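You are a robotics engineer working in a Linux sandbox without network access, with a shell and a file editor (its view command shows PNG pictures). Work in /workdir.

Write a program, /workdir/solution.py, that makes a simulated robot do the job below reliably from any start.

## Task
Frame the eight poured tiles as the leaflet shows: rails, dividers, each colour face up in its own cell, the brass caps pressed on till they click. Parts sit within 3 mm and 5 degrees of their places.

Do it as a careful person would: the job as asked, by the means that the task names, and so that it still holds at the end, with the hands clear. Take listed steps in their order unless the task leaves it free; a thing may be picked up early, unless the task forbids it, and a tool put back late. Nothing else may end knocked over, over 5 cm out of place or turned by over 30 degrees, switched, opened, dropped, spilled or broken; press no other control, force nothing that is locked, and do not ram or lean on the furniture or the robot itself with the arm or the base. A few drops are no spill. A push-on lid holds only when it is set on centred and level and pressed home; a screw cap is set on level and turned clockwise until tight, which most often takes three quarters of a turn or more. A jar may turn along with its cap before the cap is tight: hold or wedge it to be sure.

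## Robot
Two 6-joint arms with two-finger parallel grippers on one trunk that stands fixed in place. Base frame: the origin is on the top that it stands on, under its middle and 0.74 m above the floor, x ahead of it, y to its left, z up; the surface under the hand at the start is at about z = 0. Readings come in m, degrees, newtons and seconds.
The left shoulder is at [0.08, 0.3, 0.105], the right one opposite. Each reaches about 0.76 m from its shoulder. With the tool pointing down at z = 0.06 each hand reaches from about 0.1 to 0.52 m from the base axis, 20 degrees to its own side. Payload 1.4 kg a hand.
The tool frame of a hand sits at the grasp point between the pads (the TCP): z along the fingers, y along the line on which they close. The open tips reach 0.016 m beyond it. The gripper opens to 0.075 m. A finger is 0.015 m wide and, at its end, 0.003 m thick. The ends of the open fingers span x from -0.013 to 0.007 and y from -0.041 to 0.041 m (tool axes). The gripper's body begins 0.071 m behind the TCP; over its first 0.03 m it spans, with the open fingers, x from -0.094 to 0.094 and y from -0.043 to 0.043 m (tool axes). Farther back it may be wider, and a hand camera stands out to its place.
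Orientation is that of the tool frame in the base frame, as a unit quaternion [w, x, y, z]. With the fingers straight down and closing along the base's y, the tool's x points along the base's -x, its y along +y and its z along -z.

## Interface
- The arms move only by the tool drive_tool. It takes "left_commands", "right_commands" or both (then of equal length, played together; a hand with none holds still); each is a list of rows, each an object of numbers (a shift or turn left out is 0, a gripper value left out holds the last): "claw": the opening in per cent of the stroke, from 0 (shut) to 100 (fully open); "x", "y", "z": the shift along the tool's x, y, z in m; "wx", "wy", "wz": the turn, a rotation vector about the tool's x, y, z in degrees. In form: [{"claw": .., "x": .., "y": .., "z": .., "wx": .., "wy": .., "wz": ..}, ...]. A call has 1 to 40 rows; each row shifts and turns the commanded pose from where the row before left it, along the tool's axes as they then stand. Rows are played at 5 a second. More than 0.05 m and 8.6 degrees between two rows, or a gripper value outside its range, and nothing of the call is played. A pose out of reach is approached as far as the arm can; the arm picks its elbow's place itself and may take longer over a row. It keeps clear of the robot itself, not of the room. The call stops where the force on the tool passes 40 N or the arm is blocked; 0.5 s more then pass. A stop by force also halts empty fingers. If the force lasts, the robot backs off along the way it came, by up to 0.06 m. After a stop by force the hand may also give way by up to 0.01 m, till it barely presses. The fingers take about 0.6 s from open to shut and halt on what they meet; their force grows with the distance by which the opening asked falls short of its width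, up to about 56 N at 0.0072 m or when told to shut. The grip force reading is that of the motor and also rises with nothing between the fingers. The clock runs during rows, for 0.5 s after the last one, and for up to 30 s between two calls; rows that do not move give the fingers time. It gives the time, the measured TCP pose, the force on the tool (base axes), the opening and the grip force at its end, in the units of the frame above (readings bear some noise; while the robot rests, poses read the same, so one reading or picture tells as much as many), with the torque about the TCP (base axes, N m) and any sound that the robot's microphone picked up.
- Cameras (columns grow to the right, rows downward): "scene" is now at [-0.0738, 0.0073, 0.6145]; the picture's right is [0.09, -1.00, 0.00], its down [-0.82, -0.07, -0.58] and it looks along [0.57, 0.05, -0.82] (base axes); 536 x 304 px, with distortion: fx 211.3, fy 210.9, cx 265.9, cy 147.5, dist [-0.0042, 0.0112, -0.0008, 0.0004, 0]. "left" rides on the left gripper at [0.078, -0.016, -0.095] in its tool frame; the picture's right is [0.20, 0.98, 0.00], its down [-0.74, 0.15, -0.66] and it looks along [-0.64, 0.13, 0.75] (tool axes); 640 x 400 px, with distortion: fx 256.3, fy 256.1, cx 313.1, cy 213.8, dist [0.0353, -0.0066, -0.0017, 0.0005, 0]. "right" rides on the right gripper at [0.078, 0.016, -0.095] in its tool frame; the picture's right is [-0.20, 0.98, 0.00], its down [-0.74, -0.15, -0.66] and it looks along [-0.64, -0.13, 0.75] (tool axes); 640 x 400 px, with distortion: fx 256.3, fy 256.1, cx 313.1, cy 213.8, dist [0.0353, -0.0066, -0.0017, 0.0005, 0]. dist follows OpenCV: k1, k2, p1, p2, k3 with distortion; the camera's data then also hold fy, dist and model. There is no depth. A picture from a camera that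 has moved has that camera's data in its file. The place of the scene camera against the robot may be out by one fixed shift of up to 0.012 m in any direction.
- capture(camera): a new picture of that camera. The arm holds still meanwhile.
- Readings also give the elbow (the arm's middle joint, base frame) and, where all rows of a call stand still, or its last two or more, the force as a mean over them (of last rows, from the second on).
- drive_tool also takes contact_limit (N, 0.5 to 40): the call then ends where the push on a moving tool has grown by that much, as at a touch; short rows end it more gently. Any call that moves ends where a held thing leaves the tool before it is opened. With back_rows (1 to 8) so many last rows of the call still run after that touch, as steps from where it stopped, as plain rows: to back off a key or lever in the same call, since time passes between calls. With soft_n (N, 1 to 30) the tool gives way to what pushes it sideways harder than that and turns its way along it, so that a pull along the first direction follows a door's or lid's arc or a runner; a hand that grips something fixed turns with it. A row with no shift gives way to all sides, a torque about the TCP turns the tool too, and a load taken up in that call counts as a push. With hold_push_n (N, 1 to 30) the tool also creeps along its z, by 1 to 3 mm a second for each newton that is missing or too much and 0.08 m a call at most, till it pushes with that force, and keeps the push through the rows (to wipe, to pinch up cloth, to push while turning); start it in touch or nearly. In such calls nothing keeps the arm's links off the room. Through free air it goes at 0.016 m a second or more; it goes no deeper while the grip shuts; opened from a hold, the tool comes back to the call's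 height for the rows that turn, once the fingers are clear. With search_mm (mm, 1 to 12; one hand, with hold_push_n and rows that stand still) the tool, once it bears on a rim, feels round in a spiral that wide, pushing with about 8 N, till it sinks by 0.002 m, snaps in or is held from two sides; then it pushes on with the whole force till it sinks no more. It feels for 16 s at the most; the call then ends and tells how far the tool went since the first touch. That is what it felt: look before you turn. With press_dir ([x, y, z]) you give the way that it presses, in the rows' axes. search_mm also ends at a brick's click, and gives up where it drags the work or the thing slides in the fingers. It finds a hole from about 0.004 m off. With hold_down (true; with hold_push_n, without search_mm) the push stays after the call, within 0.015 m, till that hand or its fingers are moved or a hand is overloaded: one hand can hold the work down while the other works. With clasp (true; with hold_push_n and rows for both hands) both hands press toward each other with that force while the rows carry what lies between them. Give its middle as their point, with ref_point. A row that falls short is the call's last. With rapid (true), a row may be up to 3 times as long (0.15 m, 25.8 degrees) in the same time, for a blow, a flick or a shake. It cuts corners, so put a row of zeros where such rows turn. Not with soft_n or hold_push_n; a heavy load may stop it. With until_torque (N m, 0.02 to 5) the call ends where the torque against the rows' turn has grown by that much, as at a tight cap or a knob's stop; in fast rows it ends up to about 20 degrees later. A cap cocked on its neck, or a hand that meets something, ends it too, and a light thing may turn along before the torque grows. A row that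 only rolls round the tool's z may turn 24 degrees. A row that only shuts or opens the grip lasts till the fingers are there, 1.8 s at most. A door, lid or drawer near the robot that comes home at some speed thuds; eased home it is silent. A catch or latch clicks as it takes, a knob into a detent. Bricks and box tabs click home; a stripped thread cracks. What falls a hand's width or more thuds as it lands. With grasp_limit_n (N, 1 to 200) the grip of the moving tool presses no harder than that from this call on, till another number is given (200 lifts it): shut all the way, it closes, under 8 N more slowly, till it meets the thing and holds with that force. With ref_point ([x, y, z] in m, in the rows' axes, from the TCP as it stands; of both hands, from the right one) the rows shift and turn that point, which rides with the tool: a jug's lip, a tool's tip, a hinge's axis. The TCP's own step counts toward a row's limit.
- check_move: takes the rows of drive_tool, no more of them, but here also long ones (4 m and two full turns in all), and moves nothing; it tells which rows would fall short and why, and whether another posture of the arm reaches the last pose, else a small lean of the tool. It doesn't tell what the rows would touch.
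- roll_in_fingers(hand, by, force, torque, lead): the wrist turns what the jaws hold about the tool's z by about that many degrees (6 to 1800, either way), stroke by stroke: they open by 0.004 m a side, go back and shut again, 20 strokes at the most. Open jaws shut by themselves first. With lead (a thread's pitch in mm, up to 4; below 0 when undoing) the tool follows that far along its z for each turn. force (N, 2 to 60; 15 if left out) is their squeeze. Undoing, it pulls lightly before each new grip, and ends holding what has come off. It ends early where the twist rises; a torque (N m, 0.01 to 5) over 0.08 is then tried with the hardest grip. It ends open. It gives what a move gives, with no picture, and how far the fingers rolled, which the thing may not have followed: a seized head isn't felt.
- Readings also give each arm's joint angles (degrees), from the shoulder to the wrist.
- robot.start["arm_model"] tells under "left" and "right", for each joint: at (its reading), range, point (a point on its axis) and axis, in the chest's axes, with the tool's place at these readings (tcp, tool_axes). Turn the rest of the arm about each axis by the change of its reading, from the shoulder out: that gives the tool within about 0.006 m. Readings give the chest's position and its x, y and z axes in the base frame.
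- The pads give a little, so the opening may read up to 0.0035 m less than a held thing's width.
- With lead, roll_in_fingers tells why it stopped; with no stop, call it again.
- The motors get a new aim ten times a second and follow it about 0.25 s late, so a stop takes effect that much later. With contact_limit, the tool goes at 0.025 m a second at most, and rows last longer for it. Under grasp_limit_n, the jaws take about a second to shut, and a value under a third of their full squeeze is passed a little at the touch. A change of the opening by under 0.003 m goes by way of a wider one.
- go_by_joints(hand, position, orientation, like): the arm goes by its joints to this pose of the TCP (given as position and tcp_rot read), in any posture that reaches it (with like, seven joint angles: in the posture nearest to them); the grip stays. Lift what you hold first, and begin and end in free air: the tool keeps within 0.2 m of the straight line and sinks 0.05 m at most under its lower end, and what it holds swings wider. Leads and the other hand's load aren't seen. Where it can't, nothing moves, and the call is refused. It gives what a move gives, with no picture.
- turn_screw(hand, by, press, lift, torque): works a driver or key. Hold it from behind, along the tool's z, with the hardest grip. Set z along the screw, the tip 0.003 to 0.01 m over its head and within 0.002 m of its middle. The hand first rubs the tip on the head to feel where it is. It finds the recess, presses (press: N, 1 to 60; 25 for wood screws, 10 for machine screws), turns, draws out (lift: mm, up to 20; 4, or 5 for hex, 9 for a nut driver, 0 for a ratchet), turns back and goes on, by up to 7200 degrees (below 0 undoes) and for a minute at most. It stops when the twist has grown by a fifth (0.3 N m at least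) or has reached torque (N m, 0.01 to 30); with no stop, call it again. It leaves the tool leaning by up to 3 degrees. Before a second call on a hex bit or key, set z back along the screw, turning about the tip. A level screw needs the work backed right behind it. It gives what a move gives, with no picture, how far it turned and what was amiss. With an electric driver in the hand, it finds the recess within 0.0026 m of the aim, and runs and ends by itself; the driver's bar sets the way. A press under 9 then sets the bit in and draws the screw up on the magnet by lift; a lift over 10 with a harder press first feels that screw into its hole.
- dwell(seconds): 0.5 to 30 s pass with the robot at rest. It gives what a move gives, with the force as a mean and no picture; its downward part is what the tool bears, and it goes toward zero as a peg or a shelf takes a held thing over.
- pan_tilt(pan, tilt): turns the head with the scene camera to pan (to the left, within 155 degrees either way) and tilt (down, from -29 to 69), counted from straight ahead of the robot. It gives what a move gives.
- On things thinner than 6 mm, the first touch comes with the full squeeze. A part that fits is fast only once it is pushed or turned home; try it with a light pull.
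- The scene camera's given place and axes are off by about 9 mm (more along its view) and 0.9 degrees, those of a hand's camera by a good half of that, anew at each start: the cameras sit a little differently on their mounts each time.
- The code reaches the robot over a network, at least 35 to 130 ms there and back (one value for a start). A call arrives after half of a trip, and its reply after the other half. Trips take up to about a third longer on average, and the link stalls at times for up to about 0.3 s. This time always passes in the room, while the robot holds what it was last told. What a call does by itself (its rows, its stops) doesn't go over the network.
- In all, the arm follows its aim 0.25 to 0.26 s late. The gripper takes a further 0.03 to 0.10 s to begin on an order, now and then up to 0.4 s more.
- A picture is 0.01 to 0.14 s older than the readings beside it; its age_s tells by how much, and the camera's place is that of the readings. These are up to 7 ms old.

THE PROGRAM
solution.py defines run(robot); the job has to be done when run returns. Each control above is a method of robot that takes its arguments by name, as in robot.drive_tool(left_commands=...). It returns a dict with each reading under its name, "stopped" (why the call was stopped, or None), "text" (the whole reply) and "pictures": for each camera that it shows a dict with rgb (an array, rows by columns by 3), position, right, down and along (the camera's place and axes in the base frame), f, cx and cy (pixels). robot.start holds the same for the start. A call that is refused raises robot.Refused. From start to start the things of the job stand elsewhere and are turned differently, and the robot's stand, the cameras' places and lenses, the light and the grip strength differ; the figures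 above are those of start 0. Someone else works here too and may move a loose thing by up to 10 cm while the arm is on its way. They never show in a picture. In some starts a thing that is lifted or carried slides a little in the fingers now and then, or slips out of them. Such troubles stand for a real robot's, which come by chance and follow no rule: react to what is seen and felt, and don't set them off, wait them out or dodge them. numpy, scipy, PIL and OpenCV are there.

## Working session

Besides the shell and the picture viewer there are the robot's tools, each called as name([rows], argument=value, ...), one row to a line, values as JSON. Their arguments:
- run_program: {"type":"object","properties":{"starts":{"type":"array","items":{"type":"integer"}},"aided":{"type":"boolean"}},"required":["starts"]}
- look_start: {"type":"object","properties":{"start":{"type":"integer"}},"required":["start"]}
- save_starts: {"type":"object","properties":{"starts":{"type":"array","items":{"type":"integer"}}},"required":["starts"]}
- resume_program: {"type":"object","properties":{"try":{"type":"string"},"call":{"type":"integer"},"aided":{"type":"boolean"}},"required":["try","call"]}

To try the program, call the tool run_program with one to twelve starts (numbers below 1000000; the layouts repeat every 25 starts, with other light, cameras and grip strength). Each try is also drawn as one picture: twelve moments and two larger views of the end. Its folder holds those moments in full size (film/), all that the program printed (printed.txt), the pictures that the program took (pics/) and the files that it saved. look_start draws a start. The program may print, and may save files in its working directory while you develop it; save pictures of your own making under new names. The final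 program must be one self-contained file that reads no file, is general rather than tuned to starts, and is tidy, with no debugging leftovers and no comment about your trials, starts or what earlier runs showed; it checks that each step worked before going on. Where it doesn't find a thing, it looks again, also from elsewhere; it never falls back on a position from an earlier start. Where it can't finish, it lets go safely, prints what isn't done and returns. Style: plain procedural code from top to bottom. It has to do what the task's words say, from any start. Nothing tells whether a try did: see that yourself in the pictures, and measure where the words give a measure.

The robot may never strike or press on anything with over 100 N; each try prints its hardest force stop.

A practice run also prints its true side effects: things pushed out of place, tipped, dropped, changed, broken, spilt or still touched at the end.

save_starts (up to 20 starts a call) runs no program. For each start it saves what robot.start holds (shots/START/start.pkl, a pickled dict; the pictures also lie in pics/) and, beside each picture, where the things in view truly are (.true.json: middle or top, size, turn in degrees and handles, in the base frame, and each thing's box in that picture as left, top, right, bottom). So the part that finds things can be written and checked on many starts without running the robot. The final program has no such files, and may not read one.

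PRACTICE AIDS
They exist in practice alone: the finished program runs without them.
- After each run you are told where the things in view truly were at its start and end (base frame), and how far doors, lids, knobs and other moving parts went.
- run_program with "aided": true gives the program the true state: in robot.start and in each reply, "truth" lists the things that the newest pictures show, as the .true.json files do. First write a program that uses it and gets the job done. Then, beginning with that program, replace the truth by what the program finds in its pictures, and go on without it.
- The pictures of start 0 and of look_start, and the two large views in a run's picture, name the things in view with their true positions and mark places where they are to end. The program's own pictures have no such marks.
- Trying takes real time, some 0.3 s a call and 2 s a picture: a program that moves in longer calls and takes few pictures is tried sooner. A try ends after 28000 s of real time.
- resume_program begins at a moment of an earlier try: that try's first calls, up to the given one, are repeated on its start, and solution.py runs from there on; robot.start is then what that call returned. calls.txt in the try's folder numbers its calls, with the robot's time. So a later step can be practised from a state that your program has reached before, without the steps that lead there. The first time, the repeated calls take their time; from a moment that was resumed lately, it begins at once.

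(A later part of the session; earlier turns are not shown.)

```bash
cd /workdir; cat src/p3_filter.py src/p4_find.py
```

```text
# ---------------------------------------------------------------- the filter

KINDS = ["nest", "board"] + ["long rail"] * 2 + ["short rail"] * 2 + ["cap"] * 4 + ["long divider"]
KINDS += ["short divider"] * 3 + list(TILES)
VIEW_SPREAD = spread(0.12, 0.05)
BOARD_PLAY = spread((0.45, 0.45, 0.05), (0.02, 0.02, 0.15))
UNSEEN = {"samples": 0, "agreement": 0.0, "worse half": 0.0, "ends": 0.0}
world = {}


def set_up(robot):
    """Everything that the program knows lives in world; each arm, thing and the head own a slot in the filter."""
    start = robot.start
    world.update(robot=robot, reply=start, clicks=0, random=np.random.default_rng(0), head={"errors": np.zeros(6)},
                 bare=np.zeros(MAP_SIZE, np.uint8), room=np.full(MAP_SIZE, -1.0), fixtures=[])
    world["things"] = [dict(UNSEEN, kind=kind, state="lost", pose=np.eye(4), moves=0, finds=[]) for kind in KINDS]
    world.update({kind: world["things"][KINDS.index(kind)] for kind in ("nest", "board", "long divider")})
    for hand in HANDS:
        arm = world[hand] = make_arm(start, hand)
        arm["joints"] = arm["aim"] = arm["rest joints"] = arm["at"]
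        arm["nominal mount"] = arm["mount"] = inverse(arm["tool"]) @ given_pose(start["pictures"][hand])
    spreads = []
    for owner, own in [(world[hand], ERROR_SPREAD) for hand in HANDS] + [(world["head"], spread((7, 7, 14), 0.6))] + [
            (thing, spread(1, 1)) for thing in world["things"]]:
        owner["slot"] = np.arange(len(own)) + len(spreads)
        spreads += list(own)
    world["doubt"] = np.diag(np.square(spreads))


def forget(slot, spreads):
    world["doubt"][slot, :] = world["doubt"][:, slot] = 0
    loosen(slot, spreads)


def loosen(slot, spreads):
    world["doubt"][slot, slot] += spreads ** 2


def grip_doubt(thing, spreads):
    """Doubt of a held thing that may have moved by so much about the point where it is pinched, in the tool's axes."""
    link = carry_over(inverse(thing["pose"]) @ pose(TIPS[0]))
    return link * spreads ** 2 @ link.T


def loosen_grip(thing, spreads):
    world["doubt"][np.ix_(thing["slot"], thing["slot"])] += grip_doubt(thing, spreads)


def lay(thing, frame, shift=4.0, angle=4.0):
    """Notes that a thing lies flat at about this pose."""
    thing.update(state="loose", pose=flat_pose(*frame[:3, 3], yaw_of(frame)))
    forget(thing["slot"], spread((shift, shift, 0.05), (0.03, 0.03, angle)))


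def tie(thing, frame, anchor, spreads):
    """Notes that a thing sits at this pose on another, give or take so much."""
    thing.update(state="set", pose=anchor["pose"] @ frame)
    link, doubt = carry_over(inverse(frame)), world["doubt"]
    doubt[thing["slot"]] = link @ doubt[anchor["slot"]]
    doubt[:, thing["slot"]] = doubt[:, anchor["slot"]] @ link.T
    loosen(thing["slot"], spreads)


def jolt_board():
    """The board may have moved within the little play of its nest, and what is set on it moves along."""
    board, links = world["board"], np.zeros((len(world["doubt"]), 6))
    for thing in world["things"][1:]:
        if thing["state"] == "set":
            links[thing["slot"]] = carry_over(inverse(thing["pose"]) @ board["pose"]) * (1, 1, 0, 0, 0, 1)
            loosen(thing["slot"], spread((0.2, 0.2, 0), (0, 0, 0.1)) * (thing is not board))
    shift_estimate(0.4 * links @ gap(np.eye(4), inverse(board["pose"]) @ world["nest"]["pose"]))
    kept = np.eye(len(links))
    kept[:, board["slot"]] -= 0.4 * links
    world["doubt"] = kept @ world["doubt"] @ kept.T + 0.64 * links * BOARD_PLAY ** 2 @ links.T


def shift_estimate(change):
    for owner in (world["left"], world["right"], world["head"]):
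        owner["errors"] = owner["errors"] + change[owner["slot"]]
    for thing in world["things"]:
        thing["pose"] = thing["pose"] @ step(change[thing["slot"]])


def age_rest(arm, joints):
    """The part of an arm's error that varies with place is forgotten as the arm travels."""
    way = gap(chain(arm, arm["rest joints"])[0], chain(arm, joints)[0])
    kept = np.exp(-np.linalg.norm(way / spread(150, 45)) - 0.02)
    rest = arm["slot"][-6:]
    arm["errors"] = np.r_[arm["errors"][:-6], arm["errors"][-6:] * kept]
    arm["rest joints"] = joints
    world["doubt"][rest, :] *= kept
    world["doubt"][:, rest] *= kept
    loosen(rest, REST_SPREAD * np.sqrt(1 - kept ** 2))
    loosen(arm["slot"], ERROR_SPREAD * 0.004)


def camera_pose(view):
    if view["camera"] == "scene":
        return view["given"] @ step(world["head"]["errors"])
    arm = world[view["camera"]]
    return true_chain(arm, view["joints"])[0] @ arm["mount"]


def camera_effects(view):
    """Step of the camera, in its own axes, for each number in the filter."""
    effects = np.zeros((6, len(world["doubt"])))
    if view["camera"] == "scene":
        effects[:, world["head"]["slot"]] = np.eye(6)
    else:
        arm = world[view["camera"]]
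        effects[:, arm["slot"]] = carry_over(inverse(arm["mount"])) @ error_effects(arm, view["joints"])
    return effects


def hand_masks(view):
    if view["camera"] == "scene":
        return []
    tool = inverse(world[view["camera"]]["mount"])
    return [(FINGER_MASKS[side], tool @ pose(Y * side * view["opening"] / 2), None) for side in (-1, 1)] + [
        (PALM_MASK, tool, None)]


def bodies_in(view):
    """What should show in a view. The pose of a held thing is kept in the frame of its tool."""
    outer, bodies = inverse(camera_pose(view)), []
    for thing in world["things"]:
        if thing["state"] == view["camera"]:
            bodies.append((SHAPES[thing["kind"]], inverse(world[thing["state"]]["mount"]) @ thing["pose"], thing))
        elif thing["state"] in ("loose", "set"):
            frame = outer @ thing["pose"]
            reach = 0.7 if view["camera"] != "scene" else 2
            if -0.1 < frame[2, 3] and np.linalg.norm(frame[:3, 3]) < reach:
                bodies.append((SHAPES[thing["kind"]], frame, thing))
    fixtures = [(SHAPES[fixture["kind"]], outer @ fixture["pose"], False) for fixture in world["fixtures"]]
    return bodies + fixtures + hand_masks(view)


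def scene_of(view):
    return view, inverse(camera_pose(view)), bodies_in(view)


def tint(colours):
    """Colours in a space where distance tells how unlike they are."""
    logs = np.log(np.asarray(colours, np.float32) + 15)
    return logs @ np.array([[0.23, 2, 0], [0.23, -2, 2], [0.23, 0, -2]], np.float32)


def aim_roughly(view):
    """Searches the camera poses that the filter allows for the one whose colours agree best with the picture."""
    height, width = view["image"].shape[:2]
    grid = np.stack(np.meshgrid(np.arange(0, width, 4), np.arange(0, height, 4)), -1)
    rays, bodies = to_rays(view, grid), bodies_in(view)
    depth, colours, owners = cast(rays, bodies)
    riding = np.array([use is None or use and use["state"] in HANDS for _, _, use in bodies] + [False])[owners]
    telling = np.array([bool(use) for _, _, use in bodies] + [False])[owners] & ~riding
    telling &= np.linalg.norm(tint(colours) - tint(TABLE), axis=1) > 0.35
    chosen = world["random"].permutation(np.flatnonzero(telling))[:500]
    effects = camera_effects(view)
    allowed = effects @ world["doubt"] @ effects.T
    if len(chosen) < 20:
        return np.zeros(len(world["doubt"]))
    points, wanted = np.c_[rays[chosen], np.ones(len(chosen))] * depth[chosen, None], tint(colours[chosen])
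    image = tint(cv2.GaussianBlur(view["image"], (0, 0), 1.5))
    image[cv2.resize(riding.reshape(grid.shape[:2]).astype(np.uint8), (width, height)) > 0] = 0
    mean, cloud = np.zeros(6), allowed * 1.5
    for _ in range(10):
        tries = world["random"].multivariate_normal(mean, cloud, 500, method="cholesky")
        seen = sample(image, project(view, apply(inverse(step(tries)), points)))
        best = tries[np.argsort(-np.exp(-((seen - wanted) ** 2).sum(-1) / 0.15).sum(1))[:35]]
        mean, cloud = best.mean(0), np.cov(best.T) * 1.2 + cloud * 0.15
    return world["doubt"] @ effects.T @ np.linalg.solve(allowed, mean)


def fit_edges(view, change, things):
    """Moves the estimate till the edges of these things meet. Notes how well each agrees, and gives the new doubt."""
    doubt, effects, wanted = world["doubt"], camera_effects(view), [id(thing) for thing in things]
    shift_estimate(change)
    for thing in world["things"]:
        thing.update(UNSEEN)
    for reach, scale in stages_for(view):
        bodies = [(shape, frame, use and id(use) in wanted and use) for shape, frame, use in bodies_in(view)]
        samples, misses, likeness = match_edges(view, bodies, reach, scale)
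        numbers = np.unique(samples[:, 5]).astype(int)
        if not len(numbers):
            return doubt
        links, slopes = np.zeros((len(numbers), 6, len(doubt))), np.zeros((len(samples), len(numbers), 6))
        members = samples[:, 5] == numbers[:, None]
        for i, number in enumerate(numbers):
            _, frame, thing = bodies[number]
            links[i] = -carry_over(inverse(frame)) @ effects * (thing["state"] not in HANDS)
            links[i, :, thing["slot"]] += np.eye(6)
            slopes[members[i], i] = edge_slopes(view, samples[members[i]], frame)
        crosswise = is_crosswise(slopes.sum(1))
        links, slopes = links.reshape(-1, len(doubt)), slopes.reshape(len(samples), -1)
        allowed = links @ doubt @ links.T + np.diag(np.tile(VIEW_SPREAD, len(numbers)) ** 2)
        whole, left = misses + slopes @ (links @ change), misses
        sizes, trusted = tolerances(view, samples), np.ones(len(samples), bool)
        for width in np.geomspace(reach, 0.5 * scale + 0.1 * reach, 8):
            weighted = weigh(samples, slopes, likeness * trusted, left / (width * sizes), scale)
            blend = np.linalg.inv(np.eye(len(allowed)) + weighted @ slopes @ allowed)
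            pull = blend @ weighted @ whole
            left = whole - slopes @ (allowed @ pull)
            agreeing = (likeness > 0.45) & (np.abs(left) < sizes)
            shares = (members & agreeing).sum(1) / members.sum(1)
            trusted = (shares > 0.4) @ members if reach <= 3 and width < 1.2 else trusted
        shift_estimate(doubt @ (links.T @ pull) - change)
        change = doubt @ (links.T @ pull)
    for number, own in zip(numbers, members):
        ahead = apply(inverse(bodies[number][1]), samples[:, :3])[:, 0] > 0
        *halves, ends = [(agreeing[own & part].sum() + 2) / ((own & part).sum() + 3) for part in (ahead, ~ahead, crosswise)]
        bodies[number][2].update({"samples": own.sum(), "agreement": agreeing[own].mean(), "worse half": min(halves),
                                  "ends": ends})
    gain = links @ doubt
    doubt = doubt - gain.T @ blend @ weighted @ slopes @ gain
    return (doubt + doubt.T) / 2


def stages_for(view):
    """How far to seek edges, and how much to blur, in pixels, from coarse to fine."""
    return ((5, 1), (3, 1)) if view["camera"] == "scene" else ((16, 3), (10, 2), (5, 1), (3, 1))


def may_be_hidden(view, thing):
    """Whether something tall may stand between a hand's camera and a distant loose thing."""
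    if view["camera"] == "scene" or thing["state"] != "loose":
        return False
    sight = np.linspace(camera_pose(view)[:3, 3], thing["pose"][:3, 3], 20)
    return np.linalg.norm(sight[-1] - sight[0]) > 0.22 and tall_distance(sight).min() < 0


def snapshot():
    return world["doubt"].copy(), [(owner, dict(owner)) for owner in [world[name] for name in HANDS + ("head",)] + world["things"]]


def restore(saved):
    world["doubt"] = saved[0].copy()
    for owner, old in saved[1]:
        owner.update(old)


def study(view):
    """Corrects the filter with a picture. Tells whether the picture could be matched with what is known."""
    before = snapshot()
    things = [thing for thing in world["things"] if not may_be_hidden(view, thing)]
    effects, doubt = camera_effects(view), world["doubt"]
    blur = np.sqrt(np.diag(effects @ doubt @ effects.T) @ [25, 25, 10, 1, 1, 0.5]) * view["f"]
    for attempt in range(int(blur > 8), 3):
        new_doubt = fit_edges(view, aim_roughly(view) if attempt else np.zeros(len(doubt)), things)
        marks = np.array([(thing["samples"], thing["agreement"]) for thing in things if thing["state"] not in HANDS])
        view["agreement"] = marks.prod(1).sum() / max(marks[:, 0].sum(), 1)
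        if view["agreement"] > 0.55 or marks[:, 0].sum() < 15 and not attempt:
            world["doubt"] = new_doubt
            return True
        restore(before)
    world["doubt"] = fit_edges(view, np.zeros(len(doubt)), [thing for thing in things if thing["state"] in HANDS])
    return False


def refit(view, thing, doubt, lift=0.0):
    """Seeks a thing within this doubt from many starts, and moves it if it clearly fits better there."""
    outer = inverse(world[thing["state"]]["mount"] if thing["state"] in HANDS else camera_pose(view))
    shape, others = SHAPES[thing["kind"]], [body for body in bodies_in(view) if body[2] is not thing]
    shifts = world["random"].multivariate_normal(np.r_[Z * lift, 0, 0, 0], doubt, 30, method="cholesky")
    starts, before, needed = thing["pose"] @ step(shifts), snapshot(), max(thing["agreement"] + 0.18, 0.5)
    for stages, kept in ((((9, 1), (4, 1)), 4), (((6, 1), (3, 1), (3, 1)), 1)):
        fits = [fit_alone([(view, outer, others)], shape, start, doubt / 6, stages) for start in starts]
        fits.sort(key=lambda fit: -fit[1] * fit[2] / (fit[1] + 3))
        starts = [fit[0] for fit in fits[:kept]]
    if fits[0][2] > needed:
        thing["pose"] = fits[0][0]
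        forget(thing["slot"], spread(0.05, 0.05))
        world["doubt"][np.ix_(thing["slot"], thing["slot"])] += doubt / 16
        study(view)
        if thing["agreement"] < needed:
            restore(before)


def evenly_lit(view):
    """The picture, scaled smoothly so that the table and the board have their own colours all over it."""
    image = view["rgb"].astype(np.float32)
    height, width = image.shape[:2]
    x, y = np.meshgrid(np.linspace(-1, 1, width), np.linspace(-height / width, height / width, height))
    terms = np.dstack([np.ones_like(x), x, y, x * x, x * y, y * y])
    rays = to_rays(view, np.stack(np.meshgrid(np.arange(0, width, 6), np.arange(0, height, 6)), -1))
    _, colours, owners = cast(rays, bodies_in(view))
    camera = camera_pose(view)
    ways = np.c_[rays, np.ones(len(rays))] @ camera[:3, :3].T
    ground = camera[:2, 3] + ways[:, :2] * camera[2, 3] / np.maximum(-ways[:, 2:], 1e-3)
    table = (np.abs(ground - (0.35, world["nest"]["pose"][1, 3])) < (0.35, 0.5)).all(1)
    table &= (room_at(ground) > 0) | (not world["bare"].any())
    plain = (owners < 0) & table | (colours == COLOURS["wood"]).all(1)
    some = image[::6, ::6].reshape(-1, 3)
    ratios = np.log((some + 1) / colours)
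    plain &= (np.ptp(ratios, axis=1) < 0.3) & (ratios.mean(1) > -0.7)
    if plain.sum() < 40:
        return image
    ratios, rows = ratios[plain], terms[::6, ::6].reshape(-1, 6)[plain]
    field = np.vstack([np.median(ratios, axis=0), np.zeros((5, 3))])
< truncated lines 301-314 >
...e(arm["nominal mount"]), arm["joints"], chain)[0]
        age_rest(arm, view["joints"])
    view["image"] = evenly_lit(view)
    view["clear"] = clear_of_arms(view) if camera == "scene" else np.ones(view["image"].shape[:2], np.uint8)
    return view


# ---------------------------------------------------------------- finding things

KIND_COLOUR = {"nest": "dark", **{colour: colour for colour in TILES}, "long rail": "brown", "short rail": "brown",
               "long divider": "white", "short divider": "white", "cap": "brass"}
LOOKALIKES = [{"dark", "brown", "grey", "peg"}, {"white", "cream", "grey"}, {"brass", "gold", "peg"}]
# The parts lie within this reach of the nest: (x from, x to, y from, y to).
KIT_AREA = np.array([-0.42, 0.38, -0.53, 0.53])
# Around where the card rack and the leaflet's foot are sought, seen from the nest.
FIXTURES = {"rack": np.array([28, -484, 63.3]) * MM, "leaflet": np.array([186, 60, -5.7]) * MM}
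CELL = 2 * MM
MAP_CORNER, MAP_SIZE = np.array([-0.2, -1.2]), (550, 1200)


def cover(view, bodies, colours=tuple(COLOURS)):
    """The clear pixels of a view less the solids of these colours. The board's face stays, as things may lie there."""
    mask = view["clear"].copy()
    for solids, frame, _ in bodies:
        for part in solids:
            points = apply(frame, part["edges"][:, :3])
            small = np.ptp(part["corners"], axis=0)[:2].min() < 0.15
            if part["colour"] in colours and small and (points[:, 2] > 0.012).any():
                pixels = np.round(project(view, points[points[:, 2] > 0.012])).astype(np.int32)
                cv2.fillConvexPoly(mask, cv2.convexHull(pixels), 0)
    return mask


def clear_of_arms(view):
    """The pixels of a scene picture that the arms do not cover."""
    clear = np.ones(view["image"].shape[:2], np.uint8)
    for hand in HANDS:
        tool, points, _ = chain(world[hand], world[hand]["joints"])
        corners = np.vstack([points[0] * (1, 1, 0), points, tool[:3, 3]])
        for point in apply(inverse(camera_pose(view)), np.linspace(corners[:-1], corners[1:], 12).reshape(-1, 3)):
            radius = 0.045 * view["f"] * np.linalg.norm(point) / max(point[2], 0.05) ** 2
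            cv2.circle(clear, project(view, point).astype(int).tolist(), int(radius), 0, -1)
    return clear


def chance_of(view, name):
    """For each pixel, how much it looks like the table or like the top of a thing of this colour."""
    if "chances" not in view:
        image = cv2.GaussianBlur(view["image"], (0, 0), 0.3 if view["camera"] == "scene" else 1.2)
        light, red, yellow = cv2.split(tint(image) - tint(TABLE))
        hue, depth, value = cv2.split(cv2.cvtColor(image, cv2.COLOR_RGB2HSV))
        plain = ramp(np.abs(red), 0.3, 0.15)
        pale, far = ramp(np.abs(red + 0.15), 0.35, 0.25), view["camera"] == "scene"
        chances = view["chances"] = {
            "table": ramp(np.abs(light + 0.05), 0.2, 0.13) * ramp(np.abs(yellow), 0.3, 0.18) * plain,
            "bare": np.float32((np.abs(light + 0.06) < 0.15) & (np.abs(yellow - 0.03) < 0.15) & (np.abs(red) < 0.11)),
            "dark": ramp(light, -0.06, -0.18),
            "white": pale * ramp(yellow, -0.08, -0.22) * (ramp(light, 0.05, 0.12) if far else ramp(light, -0.25, -0.1)),
            "cream": pale * ramp(light, 0.05, 0.12) * ramp(yellow, -0.36, -0.24) * ramp(yellow, 0.12, 0.02),
            "brown": ramp(light, -0.14, -0.28) * ramp(red, -0.1, 0.02) * ramp(red, 0.7, 0.5) * (
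                ramp(light, -0.95, -0.75) * ramp(yellow, 0.45, 0.25) if far
                else ramp(light, -1.4, -1.2) * ramp(red - yellow, 0.0, 0.2)),
            "brass": ramp(yellow, 0.2, 0.45) * ramp(light, -0.03, -0.12) * ramp(np.abs(hue - 40), 18, 12)}
        for colour in set(TILES) - {"cream"}:
            own = cv2.cvtColor(np.float32([[COLOURS[colour]]]), cv2.COLOR_RGB2HSV)[0, 0]
            chances[colour] = ramp(np.abs((hue - own[0] + 180) % 360 - 180), *((16, 11) if colour in (
                "red", "pink", "gold") else (30, 20))) * ramp(value / own[2], 0.55, 0.7)
            chances[colour] *= ramp(depth, 0.42, 0.52) if colour in ("gold", "red") else ramp(depth, 0.15, 0.27)
    return view["chances"][name]


def from_above(view, image, corner, size, height):
    """An image of a view laid out on the plane at this height; rows run along x and columns along y."""
    points = np.dstack([corner + np.stack(np.indices(size), -1) * CELL, np.full(size, height)])
    camera = camera_pose(view)
    steep = np.linalg.norm(points - camera[:3, 3], axis=-1) < 3.5 * (camera[2, 3] - height)
    return sample(image, np.where(steep[..., None], project(view, apply(inverse(camera), points)), -1e4))


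def templates(kind, yaw):
    """Weights over the top of a thing and over a band around it."""
    length, width = HALF[kind][:2]
    reach = int((np.hypot(length, width) + 0.014) / CELL)
    x, y = np.meshgrid(*[np.arange(-reach, reach + 1) * CELL] * 2, indexing="ij")
    along, across = np.abs(x * np.cos(yaw) + y * np.sin(yaw)), np.abs(y * np.cos(yaw) - x * np.sin(yaw))
    outside = np.hypot(x, y) - length if kind == "cap" else np.maximum(along - length, across - width)
    inside = np.clip(-outside / CELL + 0.3, 0, 1) * (outside > (-0.009 if kind == "nest" else -1))
    band = (outside > (0.006 if kind == "cap" else 0.003)) & (outside < 0.011) | (
        (kind == "nest") & (outside < -0.015) & (outside > -0.025))
    band = band * np.where((along > length) & (across < width) & (length > 2 * width), 4.0, 1.0)
    return (inside / inside.sum()).astype(np.float32), (band / band.sum()).astype(np.float32)


def spot(view, kind, area):
    """Places in an area where a view shows a thing of this kind that is not yet known, as (score, pose)."""
    corner, size = area[::2], tuple(((area[1::2] - area[::2]) / CELL).astype(int))
    colour = KIND_COLOUR[upright(kind)]
    alike = {colour, "black"}.union(*(group for group in LOOKALIKES if colour in group))
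    seen = cv2.erode(cover(view, bodies_in(view), alike), np.ones((3, 3))).astype(np.float32)
    chance = chance_of(view, colour)
    foreign = chance + (kind != "nest") * 0.3 * (1 - chance_of(view, "table"))
    layers = np.dstack([1.4 * chance - 0.4, foreign]) * seen[..., None] - np.float32([0.2, 0]) * (1 - seen[..., None])
    layers = from_above(view, layers, corner, size, HALF[kind][2] * (1 if kind == "cap" else 2))
    rows, columns = np.nonzero(cv2.blur(layers[..., 0], (3, 3)) > 0.3)
    if not len(rows):
        return []
    pad = int(HALF[kind].max() / CELL) + 8
    low = np.maximum([rows.min() - pad, columns.min() - pad], 0)
    layers = cv2.split(layers[low[0]:rows.max() + pad, low[1]:columns.max() + pad])
    yaws = np.arange(0, min(symmetry(kind), np.pi), 0.004 / HALF[kind].max())
    best, best_yaw = np.full(layers[0].shape, -1.0), np.zeros(layers[0].shape)
    for yaw in yaws[np.abs(np.sin(yaws)) < 0.4] if kind == "nest" else yaws:
        inside, band = (cv2.filter2D(layer, -1, weights, borderType=cv2.BORDER_CONSTANT)
                        for layer, weights in zip(layers, templates(kind, yaw)))
        best_yaw[inside - band > best], best = yaw, np.maximum(best, inside - band)
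    peaks = np.argwhere((best > 0.15) & (best >= cv2.dilate(best, np.ones((9, 9)))))
    return [(best[r, c], flat_pose(*(corner + (low + (r, c)) * CELL), HALF[kind][2], best_yaw[r, c])) for r, c in peaks]


def symmetry(kind):
    """The least turn that leaves a thing looking the same."""
    if kind.endswith(STANCES[1]):
        return 2 * np.pi
    return np.pi if is_bar(kind) else np.pi / 2 if upright(kind) in TILES else 15 * DEG


def twins(kind):
    """The turns that leave a thing looking the same."""
    return pose(axes=turn(Z * np.arange(0, 2 * np.pi - 0.01, symmetry(kind))[:, None]))


def most_level(part, frame):
    """The stance in which a part with this pose is most level, and its pose in that stance."""
    ways = [(part + stance, way) for stance in STANCES for way in frame @ twins(part) @ inverse(stance_turn(part + stance))]
    return max(ways, key=lambda way: way[1][2, 2])


def footprint(thing, corner, grow):
    points = apply(thing["pose"], (HALF[thing["kind"]] + grow) * [(1, 1, 0), (1, -1, 0), (-1, -1, 0), (-1, 1, 0)])
    return np.round((points[:, :2] - corner) / CELL).astype(np.int32)[:, ::-1]


def distance_to(things, points):
    """Distance from points to the nearest of these things, taken as boxes; below 0 inside one."""
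    least = np.full(points.shape[:-1], 1.0)
    for thing in things:
        beyond = np.abs((points - thing["pose"][:3, 3]) @ thing["pose"][:3, :3]) - HALF[thing["kind"]]
        least = np.minimum(least, np.linalg.norm(np.maximum(beyond, 0), axis=-1) + np.minimum(beyond.max(-1), 0))
    return least


def standing(but=None):
    return [thing for thing in world["things"] if thing["state"] in ("loose", "set") and thing is not but]


def spine(kind):
    """Points along the middle of a thing, a half width short of its ends."""
    return np.linspace(-1, 1, 25)[:, None] * X * (HALF[kind][0] - HALF[kind][1])


def kit_area():
    return KIT_AREA + np.repeat(world["nest"]["pose"][:2, 3], 2)


def lost(kind):
    return [thing for thing in world["things"] if thing["state"] == "lost" and thing["kind"] == kind]


def resting_pose(kind, frame):
    """The level pose at which a thing would rest here, on the table or on what lies there."""
    points = apply(frame, spine(kind)) * (1, 1, 0)
    tops = [thing["pose"][2, 3] + HALF[thing["kind"]][2] for thing in standing()
            if distance_to([thing], points + Z * thing["pose"][2, 3]).min() < 0]
    return flat_pose(*frame[:2, 3], max(tops + [0]) + HALF[kind][2], yaw_of(frame))


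def may_lie(kind, frame, slack=0.008):
    """Whether a pose is short of the wall, outside the frame's own parts, and not deep in what the map has as blocked."""
    points, fixed = apply(frame, spine(kind)), [thing for thing in standing() if thing["state"] == "set"]
    return (points[:, 0].max() < kit_area()[1] - 0.5 * HALF[kind][1] and np.median(distance_to(fixed + racks(), points)) > 0
            and np.median(room_at(points)) > -slack - 1.5 * HALF[kind][1])


def sightings(view, kind, area):
    """Like spot, for a thing that may also lie on the board or on other parts."""
    eye, found = camera_pose(view)[:3, 3], []
    for score, frame in spot(view, kind, area):
        rise = resting_pose(kind, frame)[2, 3] - frame[2, 3]
        frame = resting_pose(kind, shifted(frame, (eye - frame[:3, 3]) * rise / (eye[2] - HALF[kind][2])))
        if may_lie(kind, frame):
            found.append((score, frame))
    return found


def find_parts(view):
    """Finds the parts that lie flat on the table in a view, the likeliest and longest first; their edges must fit."""
    found = [(score, frame, kind) for kind in PARTS for score, frame in spot(view, kind, kit_area())]
    for score, frame, kind in sorted(found, key=lambda entry: -entry[0] - 4 * HALF[entry[2]][0]):
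        free = distance_to(standing(), apply(frame, spine(kind))).min() > 0.5 * HALF[kind][1]
        if lost(kind) and free and may_lie(kind, frame, 0.03):
            fitted, samples, share = fit_alone([scene_of(view)], SHAPES[kind], frame,
                                               np.diag(spread((8, 8, 0.1), (0.1, 0.1, 6)) ** 2), stages_for(view))
            if samples >= 5 and share > 0.5 and share + score > 0.95 and may_lie(kind, fitted, 0.03):
                lay(lost(kind)[0], fitted, 6, 0.003 / HALF[kind][0] / DEG)


def find_board(view):
    """Finds the nest with the board in it, trying errors of the camera along its view.

    From then on the nest is the fixed point of the filter.
    """
    nest, board = world["nest"], world["board"]
    nest["state"] = board["state"] = "lost"
    found = []
    for depth in np.arange(-45, 61, 15) * MM:
        world["head"]["errors"] = np.r_[Z * depth, 0, 0, 0]
        found += [(score, depth, frame) for score, frame in spot(view, "nest", np.array([0.0, 0.8, -0.8, 0.8]))]
    score, depth, frame = max(found, key=lambda entry: entry[0], default=(0, 0, 0))
    world["head"]["errors"] = np.r_[Z * depth, 0, 0, 0]
    if score < 0.3:
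        return False
    lay(nest, frame @ flat_pose(0, 0, 0, np.pi * (frame[0, 0] < 0)), 20, 3)
    in_nest = pose(Z * (BOARD_TOP - HALF["board"][2] - HALF["nest"][2]))
    tie(board, in_nest, nest, BOARD_PLAY)
    if not study(view):
        return False
    nest["state"] = "set"
    forget(nest["slot"], spread(0.02, 0.01))
    tie(board, in_nest, nest, BOARD_PLAY)
    return True


def find_fixtures(view):
    """Seeks the card rack and the leaflet beside the nest. One whose edges don't fit is left to the map."""
    doubt, scenes = np.diag(spread((6, 15, 0.1), (0.1, 0.1, 1)) ** 2), [scene_of(view)]
    for kind, place in FIXTURES.items():
        fits = [fit_alone(scenes, SHAPES[kind], world["nest"]["pose"] @ pose(place + Y * shift), doubt, stages_for(view) * 2)
                for shift in np.arange(-72, 73, 12) * MM]
        frame, samples, share = max(fits, key=lambda fit: fit[2])
        if samples > 20 and share > 0.5:
            world["fixtures"].append({"kind": kind, "pose": frame})


def racks():
    return [fixture for fixture in world["fixtures"] if fixture["kind"] == "rack"]


def wide_patches(mask, width, area):
    """The parts of a mask that are at least so wide and so large, in cells."""
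    _, patches, sizes, _ = cv2.connectedComponentsWithStats(
        cv2.morphologyEx(mask.astype(np.uint8), cv2.MORPH_OPEN, np.ones((width, width))))
    return np.uint8((patches > 0) & (sizes[patches, cv2.CC_STAT_AREA] > area))


def map_table(view):
    """Adds the bare table that a view shows to the map; all else may be something tall."""
    layers = np.dstack([chance_of(view, "bare") * view["clear"], cover(view, bodies_in(view))])
    bare, seen = cv2.split(from_above(view, layers.astype(np.float32), MAP_CORNER, MAP_SIZE, 0.0))
    known = (seen > 0.5) & (world["bare"] > 0)
    if not world["bare"].any() or (bare[known] > 0.5).sum() > 0.55 * known.sum():
        world["bare"] |= wide_patches(bare > 0.5, 7, 600)
    for thing in standing() + racks():
        cv2.fillConvexPoly(world["bare"], footprint(thing, MAP_CORNER, 0.012), 1)
    free = world["bare"].copy()
    for place in (world["left"]["points"][0, :2], world["right"]["points"][0, :2], np.zeros(2)):
        cv2.circle(free, ((place - MAP_CORNER) / CELL).astype(int)[::-1], 90, 1, -1)
    blocked = wide_patches(1 - free, 13, 900)
    world["room"] = CELL * (cv2.distanceTransform(1 - blocked, cv2.DIST_L2, 5)
                            - cv2.distanceTransform(blocked, cv2.DIST_L2, 5))


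def room_at(points):
    """Distance on the map to the nearest place that is not known to be free; below 0 inside one."""
    cells = np.clip(((points[..., :2] - MAP_CORNER) / CELL).astype(int), 0, np.array(MAP_SIZE) - 1)
    return world["room"][cells[..., 0], cells[..., 1]]
```

```bash
cd /workdir; sed -n 295,318p src/p3_filter.py; cat src/p5_move.py src/p6_survey.py
```

```text
    ratios = np.log((some + 1) / colours)
    plain &= (np.ptp(ratios, axis=1) < 0.3) & (ratios.mean(1) > -0.7)
    if plain.sum() < 40:
        return image
    ratios, rows = ratios[plain], terms[::6, ::6].reshape(-1, 6)[plain]
    field = np.vstack([np.median(ratios, axis=0), np.zeros((5, 3))])
    for scatter in (0.2, 0.15, 0.1, 0.07, 0.07):
        weighted = rows.T / (1 + ((ratios - rows @ field) ** 2).sum(1) / scatter ** 2) ** 2
        field = np.linalg.solve(weighted @ rows + np.diag([0, 1, 1, 2, 2, 2]), weighted @ ratios)
    light = terms @ field
    bounded = np.clip(light.mean(2, keepdims=True), *np.percentile((rows @ field).mean(1), (1, 99)))
    return image / np.exp(bounded + np.median(rows @ field - (rows @ field).mean(1, keepdims=True), axis=0)).astype(np.float32)


def make_view(camera, picture):
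    view = dict(picture, camera=camera, given=given_pose(picture))
    if camera != "scene":
        arm = world[camera]
        view["opening"] = world["reply"][camera + "_opening"]
        view["joints"] = solve(arm, view["given"] @ inverse(arm["nominal mount"]), arm["joints"], chain)[0]
        age_rest(arm, view["joints"])
    view["image"] = evenly_lit(view)
    view["clear"] = clear_of_arms(view) if camera == "scene" else np.ones(view["image"].shape[:2], np.uint8)
    return view


# ---------------------------------------------------------------- clearance

TALL = 0.2
PEGS = np.array([(x, y, 14) for x in (69, -69) for y in (133, -133)]) * MM
# Where the fingers pinch a thing, in the tool's frame.
TIPS = np.array([[0, 0, 0.011]])
# Balls (x, y, z, radius) in the tool's frame; a finger's y counts from its pad outward.
FINGER_BALLS = np.array([(6, 2, 15, 1), (-4, 2, 15, 1), (5, 3, 4, 2), (-4, 3, 4, 2), (-13, 3, 4, 2),
                         (4, 4, -9, 3), (-9, 4, -9, 3), (-22, 4, -9, 3), (0, 8, -27, 7), (-18, 8, -27, 7),
                         (-36, 8, -27, 7), (-10, 15, -54, 18), (-70, 25, -62, 22)]) * MM
BODY_BALLS = np.array([(-43, 0, -100, 45), (-43, 0, -140, 35), (30, 0, -92, 22), (80, 12, -95, 21),
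                       (80, -12, -95, 21)]) * MM
# The balls by which the robot keeps a hand clear of itself.
GUARD_BALLS = np.array([(-35, 0, -82, 65), (82, 19, -126, 11), (82, -19, -126, 11), (-1, 0, -35, 23), (-51, 0, -58, 30)]) * MM


def hand_balls(opening):
    return np.vstack([(FINGER_BALLS + (0, opening / 2, 0, 0)) * (1, side, 1, 1) for side in (-1, 1)] + [BODY_BALLS])


def thing_balls(kind, frame):
    """Small balls that fill a thing's lower rim, in the frame that its pose is given in."""
    half = HALF[kind] - 3 * MM
    points = [(x, y, -half[2]) for x in np.linspace(-half[0], half[0], int(half[0] / 0.008) + 2) for y in (-half[1], half[1])]
    return np.c_[apply(frame, np.array(points)), np.full(len(points), 3 * MM)]


def obstacles(but=None):
    pegs = [{"kind": "peg", "pose": world["board"]["pose"] @ pose(place)} for place in PEGS]
    return standing(but) + pegs + racks()


def tall_distance(points):
    """Distance to the rack and to whatever stands where the table is not bare. The leaflet behind the nest leans back."""
    behind = np.clip(points[..., 0] - world["nest"]["pose"][0, 3] - 0.1, 0, 0.5 * np.abs(points[..., 2]))
    return np.minimum(np.maximum(room_at(points - behind[..., None] * X), points[..., 2] - TALL), distance_to(racks(), points))


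def foot_of(hand):
    return apply(step(world[hand]["errors"][10:16]), world[hand]["points"][:1])[0] * (1, 1, 0)


def rod_distance(points, start, end):
    span = (end - start)[..., None, :]
    offsets = points - start[..., None, :]
    share = np.clip((offsets * span).sum(-1, keepdims=True) / (span * span).sum(-1, keepdims=True), 0, 1)
    return np.linalg.norm(offsets - share * span, axis=-1)


def body_distance(arm, joints, balls):
    """Least distance from balls on the tool to the robot's upper arm, its two feet and its post."""
    tool, links, _ = chain(arm, joints)
    points = apply(tool, balls[:, :3])
    feet = [world[hand]["points"][0] * (1, 1, 0) + (0.007, 0, 0.046) for hand in HANDS]
    rods = [(foot - 0.073 * Y, foot + 0.073 * Y, 0.04) for foot in feet]
    rods += [(-0.005 * X, -0.005 * X + 0.6 * Z, 0.05), (links[..., 1, :], links[..., 2, :], 0.05)]
    return (np.min([rod_distance(points, start, end) - radius for start, end, radius in rods], 0) - balls[:, 3]).min(-1)


def clearances(hand, joints, balls, things):
    """For each posture, the least distance to the table, to these things, and to tall things and the robot."""
    tool, links, _ = true_chain(world[hand], joints)
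    points, radii = apply(tool, balls[:, :3]), balls[:, 3]
    low, near = points[..., 2] - radii < 0.07, np.ones(points.shape[:-1])
    near[low] = distance_to(things, points[low])
    forearm = np.concatenate([np.linspace(links[..., 2, :], links[..., 3, :], 6, axis=-2), links[..., 4:, :]], -2)
    post = (foot_of("left") + foot_of("right")) / 2 - X * 0.06
    around = np.min([(tall_distance(points) - radii).min(-1), tall_distance(forearm).min(-1) - 0.04,
                     rod_distance(forearm, post, post + 0.6 * Z).min(-1) - 0.08,
                     body_distance(world[hand], joints, np.vstack([GUARD_BALLS, balls[balls[:, 3] < 4 * MM]]))], 0)
    return np.minimum((points[..., 2] - radii).min(-1), forearm[..., 2].min(-1) - 0.035), (near - radii).min(-1), around


# ---------------------------------------------------------------- moving

PARK = np.radians([-145, 15, 50, 80, 90, 0])
STROKE = 0.075


def order(control, **arguments):
    """Works one of the robot's controls and notes the readings."""
    reply = getattr(world["robot"], control)(**arguments)
    world["clicks"] += "snap" in str(reply.get("heard"))
    if "left_position" in reply:
        world["reply"] = reply
        for hand in HANDS:
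            axes = Rotation.from_quat(np.roll(reply[hand + "_tcp_rot"], -1)).as_matrix()
            guess = np.radians(reply[hand + "_joint angles"])[JOINTS]
            world[hand]["joints"] = solve(world[hand], pose(reply[hand + "_position"], axes), guess, chain)[0]
            if reply["stopped"]:
                world[hand]["aim"] = world[hand]["joints"]
    return reply


def tool_pose(hand):
    return true_chain(world[hand], world[hand]["joints"])[0]


def opening_of(hand):
    return world["reply"][hand + "_opening"]


def held_by(hand):
    return next((thing for thing in world["things"] if thing["state"] == hand), None)


def pose_of(thing):
    return tool_pose(thing["state"]) @ thing["pose"] if thing["state"] in HANDS else thing["pose"]


def rows_along(hand, path, pace):
    """Rows that take the tool along a path of joint angles; at pace 1 they are about as long as allowed."""
    arm = world[hand]
    path = np.vstack([arm["aim"], path])
    dense = np.concatenate(np.linspace(path[:-1], path[1:], 30, axis=1))
    frames = chain(arm, dense)[0]
    lengths = np.linalg.norm((gap(frames[:-1], frames[1:]) / spread(45, 7.7)).reshape(-1, 2, 3), axis=2).max(1)
    counts = np.r_[0, np.cumsum(lengths / pace + 1e-9)]
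    marks = np.linspace(0, counts[-1], int(counts[-1]) + 2)
    frames = chain(arm, np.transpose([np.interp(marks, counts, column) for column in dense.T]))[0]
    steps = gap(np.eye(4), inverse(frames[:-1]) @ frames[1:]) / (1, 1, 1, DEG, DEG, DEG)
    return [dict(zip(("x", "y", "z", "wx", "wy", "wz"), row.tolist())) for row in steps]


def play(hand, rows, **options):
    """Plays rows. Tells whether they ended at a touch; any other stop is a failure."""
    for first in range(0, len(rows), 40):
        reply = order("drive_tool", **{hand + "_commands": rows[first:first + 40]}, **options)
        if reply["stopped"]:
            if "contact_limit" not in options:
                raise Failed(f"the {hand} arm stopped: {reply['stopped']}")
            return True
    return False


def follow(hand, path, pace, **options):
    """Moves along a path of joint angles. The arm ends a little off at random, so its aim follows only in part."""
    arm = world[hand]
    far = np.abs(path[-1] - arm["aim"]).max() > 10 * DEG
    touched = play(hand, rows_along(hand, path, pace), **options)
    goal = true_chain(arm, path[-1])[0]
    short = any("out of reach" in key for key in world["reply"]) and not is_near(tool_pose(hand), goal, 4, 2)
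    arm["awkward"] += [goal] * (short and not touched)
    arm["aim"] = arm["joints"] if touched or far or short else path[-1] + 0.4 * (arm["joints"] - path[-1])
    return touched


def set_claw(hand, opening, force=200):
    play(hand, [{"claw": float(np.clip(100 * opening / STROKE, 0, 100))}, {}], grasp_limit_n=force)


def trace(hand, frames, pace, **options):
    """Takes the tool through true poses that lie close together."""
    joints, room = solve(world[hand], frames, world[hand]["joints"])
    if room.min() < -0.5 * DEG:
        world[hand]["awkward"].append(frames[-1])
        raise Failed(f"the {hand} arm can't reach that far")
    return follow(hand, joints, pace, **options)


def glide(hand, goal, pace=0.3, **options):
    """Takes the tool straight to a true pose."""
    start = tool_pose(hand)
    return trace(hand, moved(start, gap(start, goal) * np.linspace(0.25, 1, 4)[:, None]), pace, **options)


def outward(hand, places):
    way = (places - foot_of(hand)) * (1, 1, 0)
    return way / np.linalg.norm(way, axis=-1, keepdims=True)


def above(hand, frame, lift):
    """Joint angles for the tool this far over a pose, with the fingers leaning outward if the arm needs that."""
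    leans = np.cross(outward(hand, frame[:3, 3]), Z) * np.arange(0, 30, 2)[:, None] * DEG
    joints, room = solve(world[hand], moved(frame, np.c_[np.tile(Z * lift, (len(leans), 1)), leans]))
    if room.max() < 0:
        raise Failed(f"the {hand} arm can't get over that place")
    return joints[np.argmax(np.minimum(room, 2 * DEG))]


def rise(hand, lift, pace=0.4):
    start = tool_pose(hand)
    follow(hand, [above(hand, start, lift * share) for share in (0.25, 0.5, 1)], pace)


def route(hand, goal):
    """A short path of joint angles to a goal that keeps the arm and its load clear of everything."""
    start, load, things = world[hand]["joints"], held_by(hand), obstacles()
    balls = hand_balls(opening_of(hand))[np.r_[0, 4:13, 13, 17:31]]
    balls = np.vstack([balls, thing_balls(load["kind"], load["pose"])]) if load else balls
    shares = np.linspace(0, 1, 13)[1:, None]
    limits = world[hand]["range"] + (2 * DEG, -2 * DEG)
    limits[2, 0] = PARK[2]

    def margin(joints):
        table, near, around = clearances(hand, joints, balls, things)
        return np.minimum(np.minimum(table - 0.01, near), around)

    ends = margin(np.array([start, goal]))
    far = np.abs(goal - start).max()
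    best = (-np.inf, None)
    for count, scatter in ((1, 0), (24, 4), (40, 10), (60, 20), (90, 35), (120, 35), (120, 50)):
        vias = np.linspace(start, goal, 4)[1:3] + scatter * DEG * (
            world["random"].normal(size=(count, 2, 6)) * (0.7, 0.6, 0.6, 0.6, 0.1, 0.7 * min(far, 1))
            - world["random"].random((count, 1, 1)) * (0, 1.5, -0.3, 0, 0, 0))
        corners = np.concatenate([np.tile(start, (count, 1, 1)), np.clip(vias, *limits.T), np.tile(goal, (count, 1, 1))], 1)
        paths = (corners[:, :-1, None] + shares * np.diff(corners, axis=1)[:, :, None]).reshape(count, -1, 6)
        needed = np.minimum(ends[0] - 2 * MM + 0.03 * np.abs(paths - start).max(-1),
                            ends[1] - 2 * MM + 0.03 * np.abs(paths - goal).max(-1))
        lack = np.minimum(margin(paths) - np.minimum(needed, 0.018), 0).min(1)
        scores = 1000 * lack - np.linalg.norm(np.diff(corners, axis=1) * (1, 2, 1, 0.5, 0.5, 0.3), axis=2).sum(1)
        best = max(best, (scores.max(), corners[scores.argmax(), 1:]), key=lambda entry: entry[0])
        if lack[scores.argmax()] > -0.2 * MM:
            return best[1]
    if lack.max() < -8 * MM:
        raise Failed(f"no clear way for the {hand} arm")
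    return best[1]


def is_parked(hand):
    return np.abs(world[hand]["joints"] - PARK).max() < 20 * DEG


def park(hands):
    for hand in hands:
        if not is_parked(hand):
            follow(hand, route(hand, PARK), 1)


def travel(hand, goal):
    """Takes an arm to these joint angles, after the other arm has made room."""
    park([other for other in HANDS if other != hand])
    for _ in range(3):
        follow(hand, route(hand, goal), 0.7 if held_by(hand) else 1)
        if is_near(tool_pose(hand), true_chain(world[hand], goal)[0], 12, 4):
            return
    raise Failed(f"the {hand} arm did not get to its place")


def look(camera):
    view = make_view(camera, order("capture", camera=camera)["pictures"][camera])
    if camera != "scene":
        world[camera]["joints"] = view["joints"]
    view["matched"] = world["nest"]["state"] != "lost" and study(view)
    return view


# ---------------------------------------------------------------- looking around

def view_over(hand, point, distance, ways):
    """Joint angles from which the hand's camera sees a point from about this far, aslant along one of these ways."""
    way = outward(hand, point)
    yaws, pitches, leans = (grid.ravel() * DEG for grid in np.meshgrid(range(-90, 91, 15), range(-10, 51, 10), (0, -25, 25)))
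    axes = turn(np.cross(way, Z) * pitches[:, None] + way * leans[:, None])
    axes = axes @ turn(Z * (np.arctan2(way[1], way[0]) + yaws[:, None])) @ DOWN
    joints, room = solve(world[hand], pose(point - axes @ (0.03, 0, distance), axes))
    least = np.min(clearances(hand, joints, hand_balls(STROKE), obstacles()), 0)
    slant = (axes @ (-0.048, 0, distance + 0.095) @ np.transpose(ways)).max(1) / (distance + 0.1)
    hidden = tall_distance(point - axes @ (-0.048, 0, distance + 0.095) * 0.5) < 0.01
    scores = 5 * np.minimum(slant, 0.6) - 0.3 * np.abs(yaws) - np.abs(pitches - 0.1) - 2 * np.abs(leans) - 3 * hidden
    scores = np.where((room > 2 * DEG) & (least > 0.025), scores, -np.inf)
    return joints[scores.argmax()] if np.isfinite(scores.max()) else None


def glance(hands, point, distance, way=np.zeros(3)):
    """The view of a point from the first of these hands that can get there; or None."""
    for hand in hands:
        joints = view_over(hand, point, distance, [way])
        if joints is not None:
            travel(hand, joints)
            return take_stock(look(hand))
    return None


def handiest(point):
    """The hands by their distance from a point; one that is out already counts as nearer."""
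    return sorted(HANDS, key=lambda hand: np.linalg.norm(point - foot_of(hand)) + 0.15 * is_parked(hand))


def peer_at(point):
    """Looks at a point and the table around it from some new side."""
    for _ in range(12):
        aim = (point + world["random"].normal(size=3) * 0.05) * (1, 1, 0)
        if glance([HANDS[world["random"].integers(2)]], aim, world["random"].uniform(0.11, 0.26)):
            return


def shows_table(view, thing):
    """Whether a view shows bare table where a good part of a thing's top should be."""
    half = HALF[thing["kind"]]
    top = np.array([(x, y, 1) for x in np.linspace(-0.8, 0.8, 9) for y in (-0.5, 0, 0.5)]) * half
    pixels = project(view, apply(inverse(camera_pose(view)) @ thing["pose"], top))
    return sample(chance_of(view, "table"), pixels[None]).mean() > 0.2


def take_stock(view):
    """Loose parts that a view shows to be gone are lost, and the bare table in it is mapped."""
    if view["matched"]:
        for thing in standing():
            near = view["camera"] == "scene" or is_near(camera_pose(view), thing["pose"], 250, 360)
            if near and thing["state"] == "loose" and thing["samples"] > 5 and thing["agreement"] < 0.4:
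                thing["state"] = "lost" if shows_table(view, thing) else "loose"
        map_table(view)
    return view


def overview():
    """Looks at everything with the scene camera, with both arms out of its way."""
    park(HANDS)
    return take_stock(look("scene"))


def find_camera(hand):
    """Learns where the camera sits against the fingers, from a picture taken at rest."""
    arm, picture = world[hand], order("capture", camera=hand)["pictures"][hand]
    arm["nominal mount"] = arm["mount"] = inverse(chain(arm, arm["joints"])[0]) @ given_pose(picture)
    mount = find_mount(make_view(hand, picture), arm["nominal mount"], opening_of(hand))
    arm["mount"] = arm["mount"] if mount is None else mount
    return mount is not None


def survey():
    """Finds the hands' cameras, the board and the parts, and learns the errors of both arms."""
    for hand in HANDS:
        found = False
        for bearing in (world[hand]["joints"][0] / DEG, -100):
            follow(hand, np.radians([[bearing, 0, 70, 80, 90, 0]]), 1)
            set_claw(hand, STROKE)
            found = found or find_camera(hand)
        follow(hand, [PARK], 1)
        if not found and not find_camera(hand):
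            raise Failed(f"the {hand} camera does not show the fingers")
    for pan in (world["robot"].start["head pan, tilt"][0], 0, 35, -35):
        order("pan_tilt", pan=pan, tilt=58)
        if find_board(look("scene")):
            break
    else:
        raise Failed("the board is not in sight")
    view = overview()
    find_fixtures(view)
    find_parts(view)
    study(view)
    map_table(view)
    middle = world["nest"]["pose"][:3, 3] * (1, 1, 0)
    for hand in HANDS:
        way = outward(hand, middle)
        nearer = way * max(np.linalg.norm(middle - foot_of(hand)) - 0.5, 0)
        for shift, distance in ((0, 0.2), (0.14, 0.13), (-0.14, 0.13)):
            glance([hand], middle - nearer + np.cross(Z, way) * shift, distance)


def swirls(scenes, frame):
    """Above 0 if the top face of a tile with this pose is seen to bear a pattern, below 0 if it is seen to be plain."""
    face, amounts = np.c_[(np.indices((37, 37)).reshape(2, -1).T - 18) * MM, np.full(37 * 37, 0.01)], []
    for view, outer, others in scenes:
        points, light = apply(outer @ frame, face), np.log(view["image"].sum(2) + 30)
        lines = np.abs(cv2.GaussianBlur(light, (0, 0), 1) - cv2.GaussianBlur(light, (0, 0), 2.5))
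        pixels = project(view, points)
        shown = cast(points[:, :2] / points[:, 2:], others)[0] > points[:, 2]
        shown &= ((pixels > 0) & (pixels < light.shape[::-1])).all(1)
        if -(outer @ frame)[:3, 2] @ points[0] > 0.25 * np.linalg.norm(points[0]) and shown.mean() > 0.5:
            amounts.append(np.median(sample(lines, pixels[None, shown])) - 0.005)
    return max(amounts, default=0)


def rate(kind, frame, count, share):
    """A fit as (merit, share of edges that agree, kind, pose). Sinking into things or lying aslant tells against it."""
    kind, frame = most_level(upright(kind), frame @ stance_turn(kind))
    points = apply(frame, np.vstack([part["edges"][:, :3] for part in SHAPES[kind]]))
    sunk = -min(points[:, 2].min(), distance_to(standing()[:2], points).min())
    share -= 0.2 * ramp(sunk, 2 * MM, 6 * MM) + 0.08 * ramp(np.arccos(min(frame[2, 2], 1)), 8 * DEG, 30 * DEG)
    return (count + 20) ** (0.25 if is_bar(kind) else 1) * (share - 0.5), share, kind, frame


def fit_stance(scenes, kind, starts):
    """The best fit of a thing from these starts in one stance."""
    sway = 0.005 / HALF[kind].max() / DEG
    doubt, stress = np.diag(spread(5, (10 if is_bar(kind) else sway, sway, sway)) ** 2), 4 if is_bar(kind) else 1
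    for stages, kept in ((((14, 2), (7, 1)), 3), (((6, 1), (3, 1), (3, 1)), 1)):
        fits = [fit_alone(scenes, SHAPES[kind], start, doubt, stages, stress) for start in starts]
        fits.sort(key=lambda fit: -rate(kind, *fit)[0])
        starts = [fit[0] for fit in fits[:kept]]
    return rate(kind, *fits[0])


def best_stance(part, scenes, frame):
    """How a part lies near a pose, from several views: the share of edges that agree, its kind and its pose."""
    random, area, fits = world["random"], np.repeat(frame[:2, 3], 2) + np.array([-1, 1, -1, 1]) * (HALF[part][0] + 0.06), []
    for kind in (part, part + STANCES[1]):
        seen = [max(sightings(view, kind, area), key=lambda entry: entry[0], default=(0, frame))[1] for view, _, _ in scenes]
        scatter = spread(3, (4, 0.005 / HALF[kind].max() / DEG, 0.003 / HALF[kind].max() / DEG))
        starts = [resting_pose(kind, guess) @ step(scatter * random.normal(size=6) * (number > 0))
                  for guess in seen + [frame] for number in range(5)]
        fits.append(fit_stance(scenes, kind, starts))
    best = max(fits, key=lambda fit: fit[0])
    for kind in [part + stance for stance in STANCES]:
        bases = best[3] @ pose(Z * (HALF[kind][2] - HALF[best[2]][2])), resting_pose(kind, best[3])
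        yaws = np.arange(0, symmetry(kind) - 0.01, np.pi / 6 if part == "cap" else np.pi)
        fits += [fit_stance(scenes, kind, [base @ flat_pose(0, 0, 0, yaw)]) for yaw in yaws for base in bases]
    _, share, kind, frame = max(fits, key=lambda fit: fit[0])
    faces = frame @ stance_turn(kind) @ pose(axes=turn(np.outer((0, np.pi), X)))
    return share, *most_level(part, max(faces[:1 + (part in TILES)], key=lambda face: swirls(scenes, face)))


def views_around(part, frame):
    """Scenes that show a part near this pose from three sides."""
    middle, end = frame[:3, 3], frame[:3, 0] * max(HALF[part][0] - 0.04, 0)
    hands, scenes = handiest(middle), []
    way = outward(hands[0], middle)
    side = frame[:3, 1] if is_bar(part) else np.cross(Z, way)
    for point, way in ((middle + end, side), (middle - end, -side), (middle, way * (not is_bar(part)))):
        view = glance(hands, point, 0.07 if part == "cap" else 0.11, way) or glance(hands, point, 0.2, way)
        scenes += [scene_of(view)] if view else []
    return scenes


def examine(thing, frame):
    """Looks closely at what may be a lost part. Notes how it lies, if the edges of some stance fit."""
    part, share = upright(thing["kind"]), 0
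    for _ in range(2):
        scenes, aim = views_around(part, frame), frame[:3, 3]
        if not scenes:
            break
        share, kind, frame = best_stance(part, scenes, frame)
        if share < 0.45 or np.linalg.norm(frame[:3, 3] - aim) < 0.025:
            break
    if share < (0.55 if part in TILES else 0.62) or not may_lie(kind, frame):
        return False
    rest, sway = resting_pose(kind, frame), 0.001 / HALF[part][0] / DEG
    thing.update(kind=kind, state="loose", pose=frame, finds=thing["finds"] + [frame])
    forget(thing["slot"], spread(1, (1.5, sway, sway)))
    if is_near(frame, rest, 3.5, 4):
        lay(thing, rest, 1.5, sway)
    return True


def search(thing):
    """Looks for a lost part: around its last place, then from the head, then all over the table.

    A place where it was found twice and yet could not be gripped is passed over.
    """
    part, area, finds = upright(thing["kind"]), kit_area(), thing["finds"]
    tried = [frame for frame in finds if sum(is_near(frame, other, 15, 180) for other in finds) > 1]
    last = resting_pose(part, thing["pose"])
    grid = [np.array([x, y, 0]) for y in np.linspace(area[2] + 0.1, area[3] - 0.1, 5) for x in (0.58, 0.38, 0.18)]
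    for point in [last[:3, 3], None] + sorted(grid, key=lambda point: np.linalg.norm(point - last[:3, 3])):
        view = overview() if point is None else glance(handiest(point), point, 0.17) or glance(HANDS, point, 0.24)
        found = [(score - np.linalg.norm(frame[:3, 3] - last[:3, 3]), frame) for kind in (part, part + STANCES[1])
                 for score, frame in (sightings(view, kind, area) if view else []) if score > 0.25]
        found, most = [frame for _, frame in sorted(found, key=lambda entry: -entry[0])], len(tried) + 2
        for frame in found[:1] + [last] * (point is None) + found[1:]:
            if len(tried) < most and not any(is_near(frame, other, 15, 180) for other in tried):
                tried.append(frame)
                if examine(thing, frame):
                    return
    thing.update(state="missing", finds=[])
```

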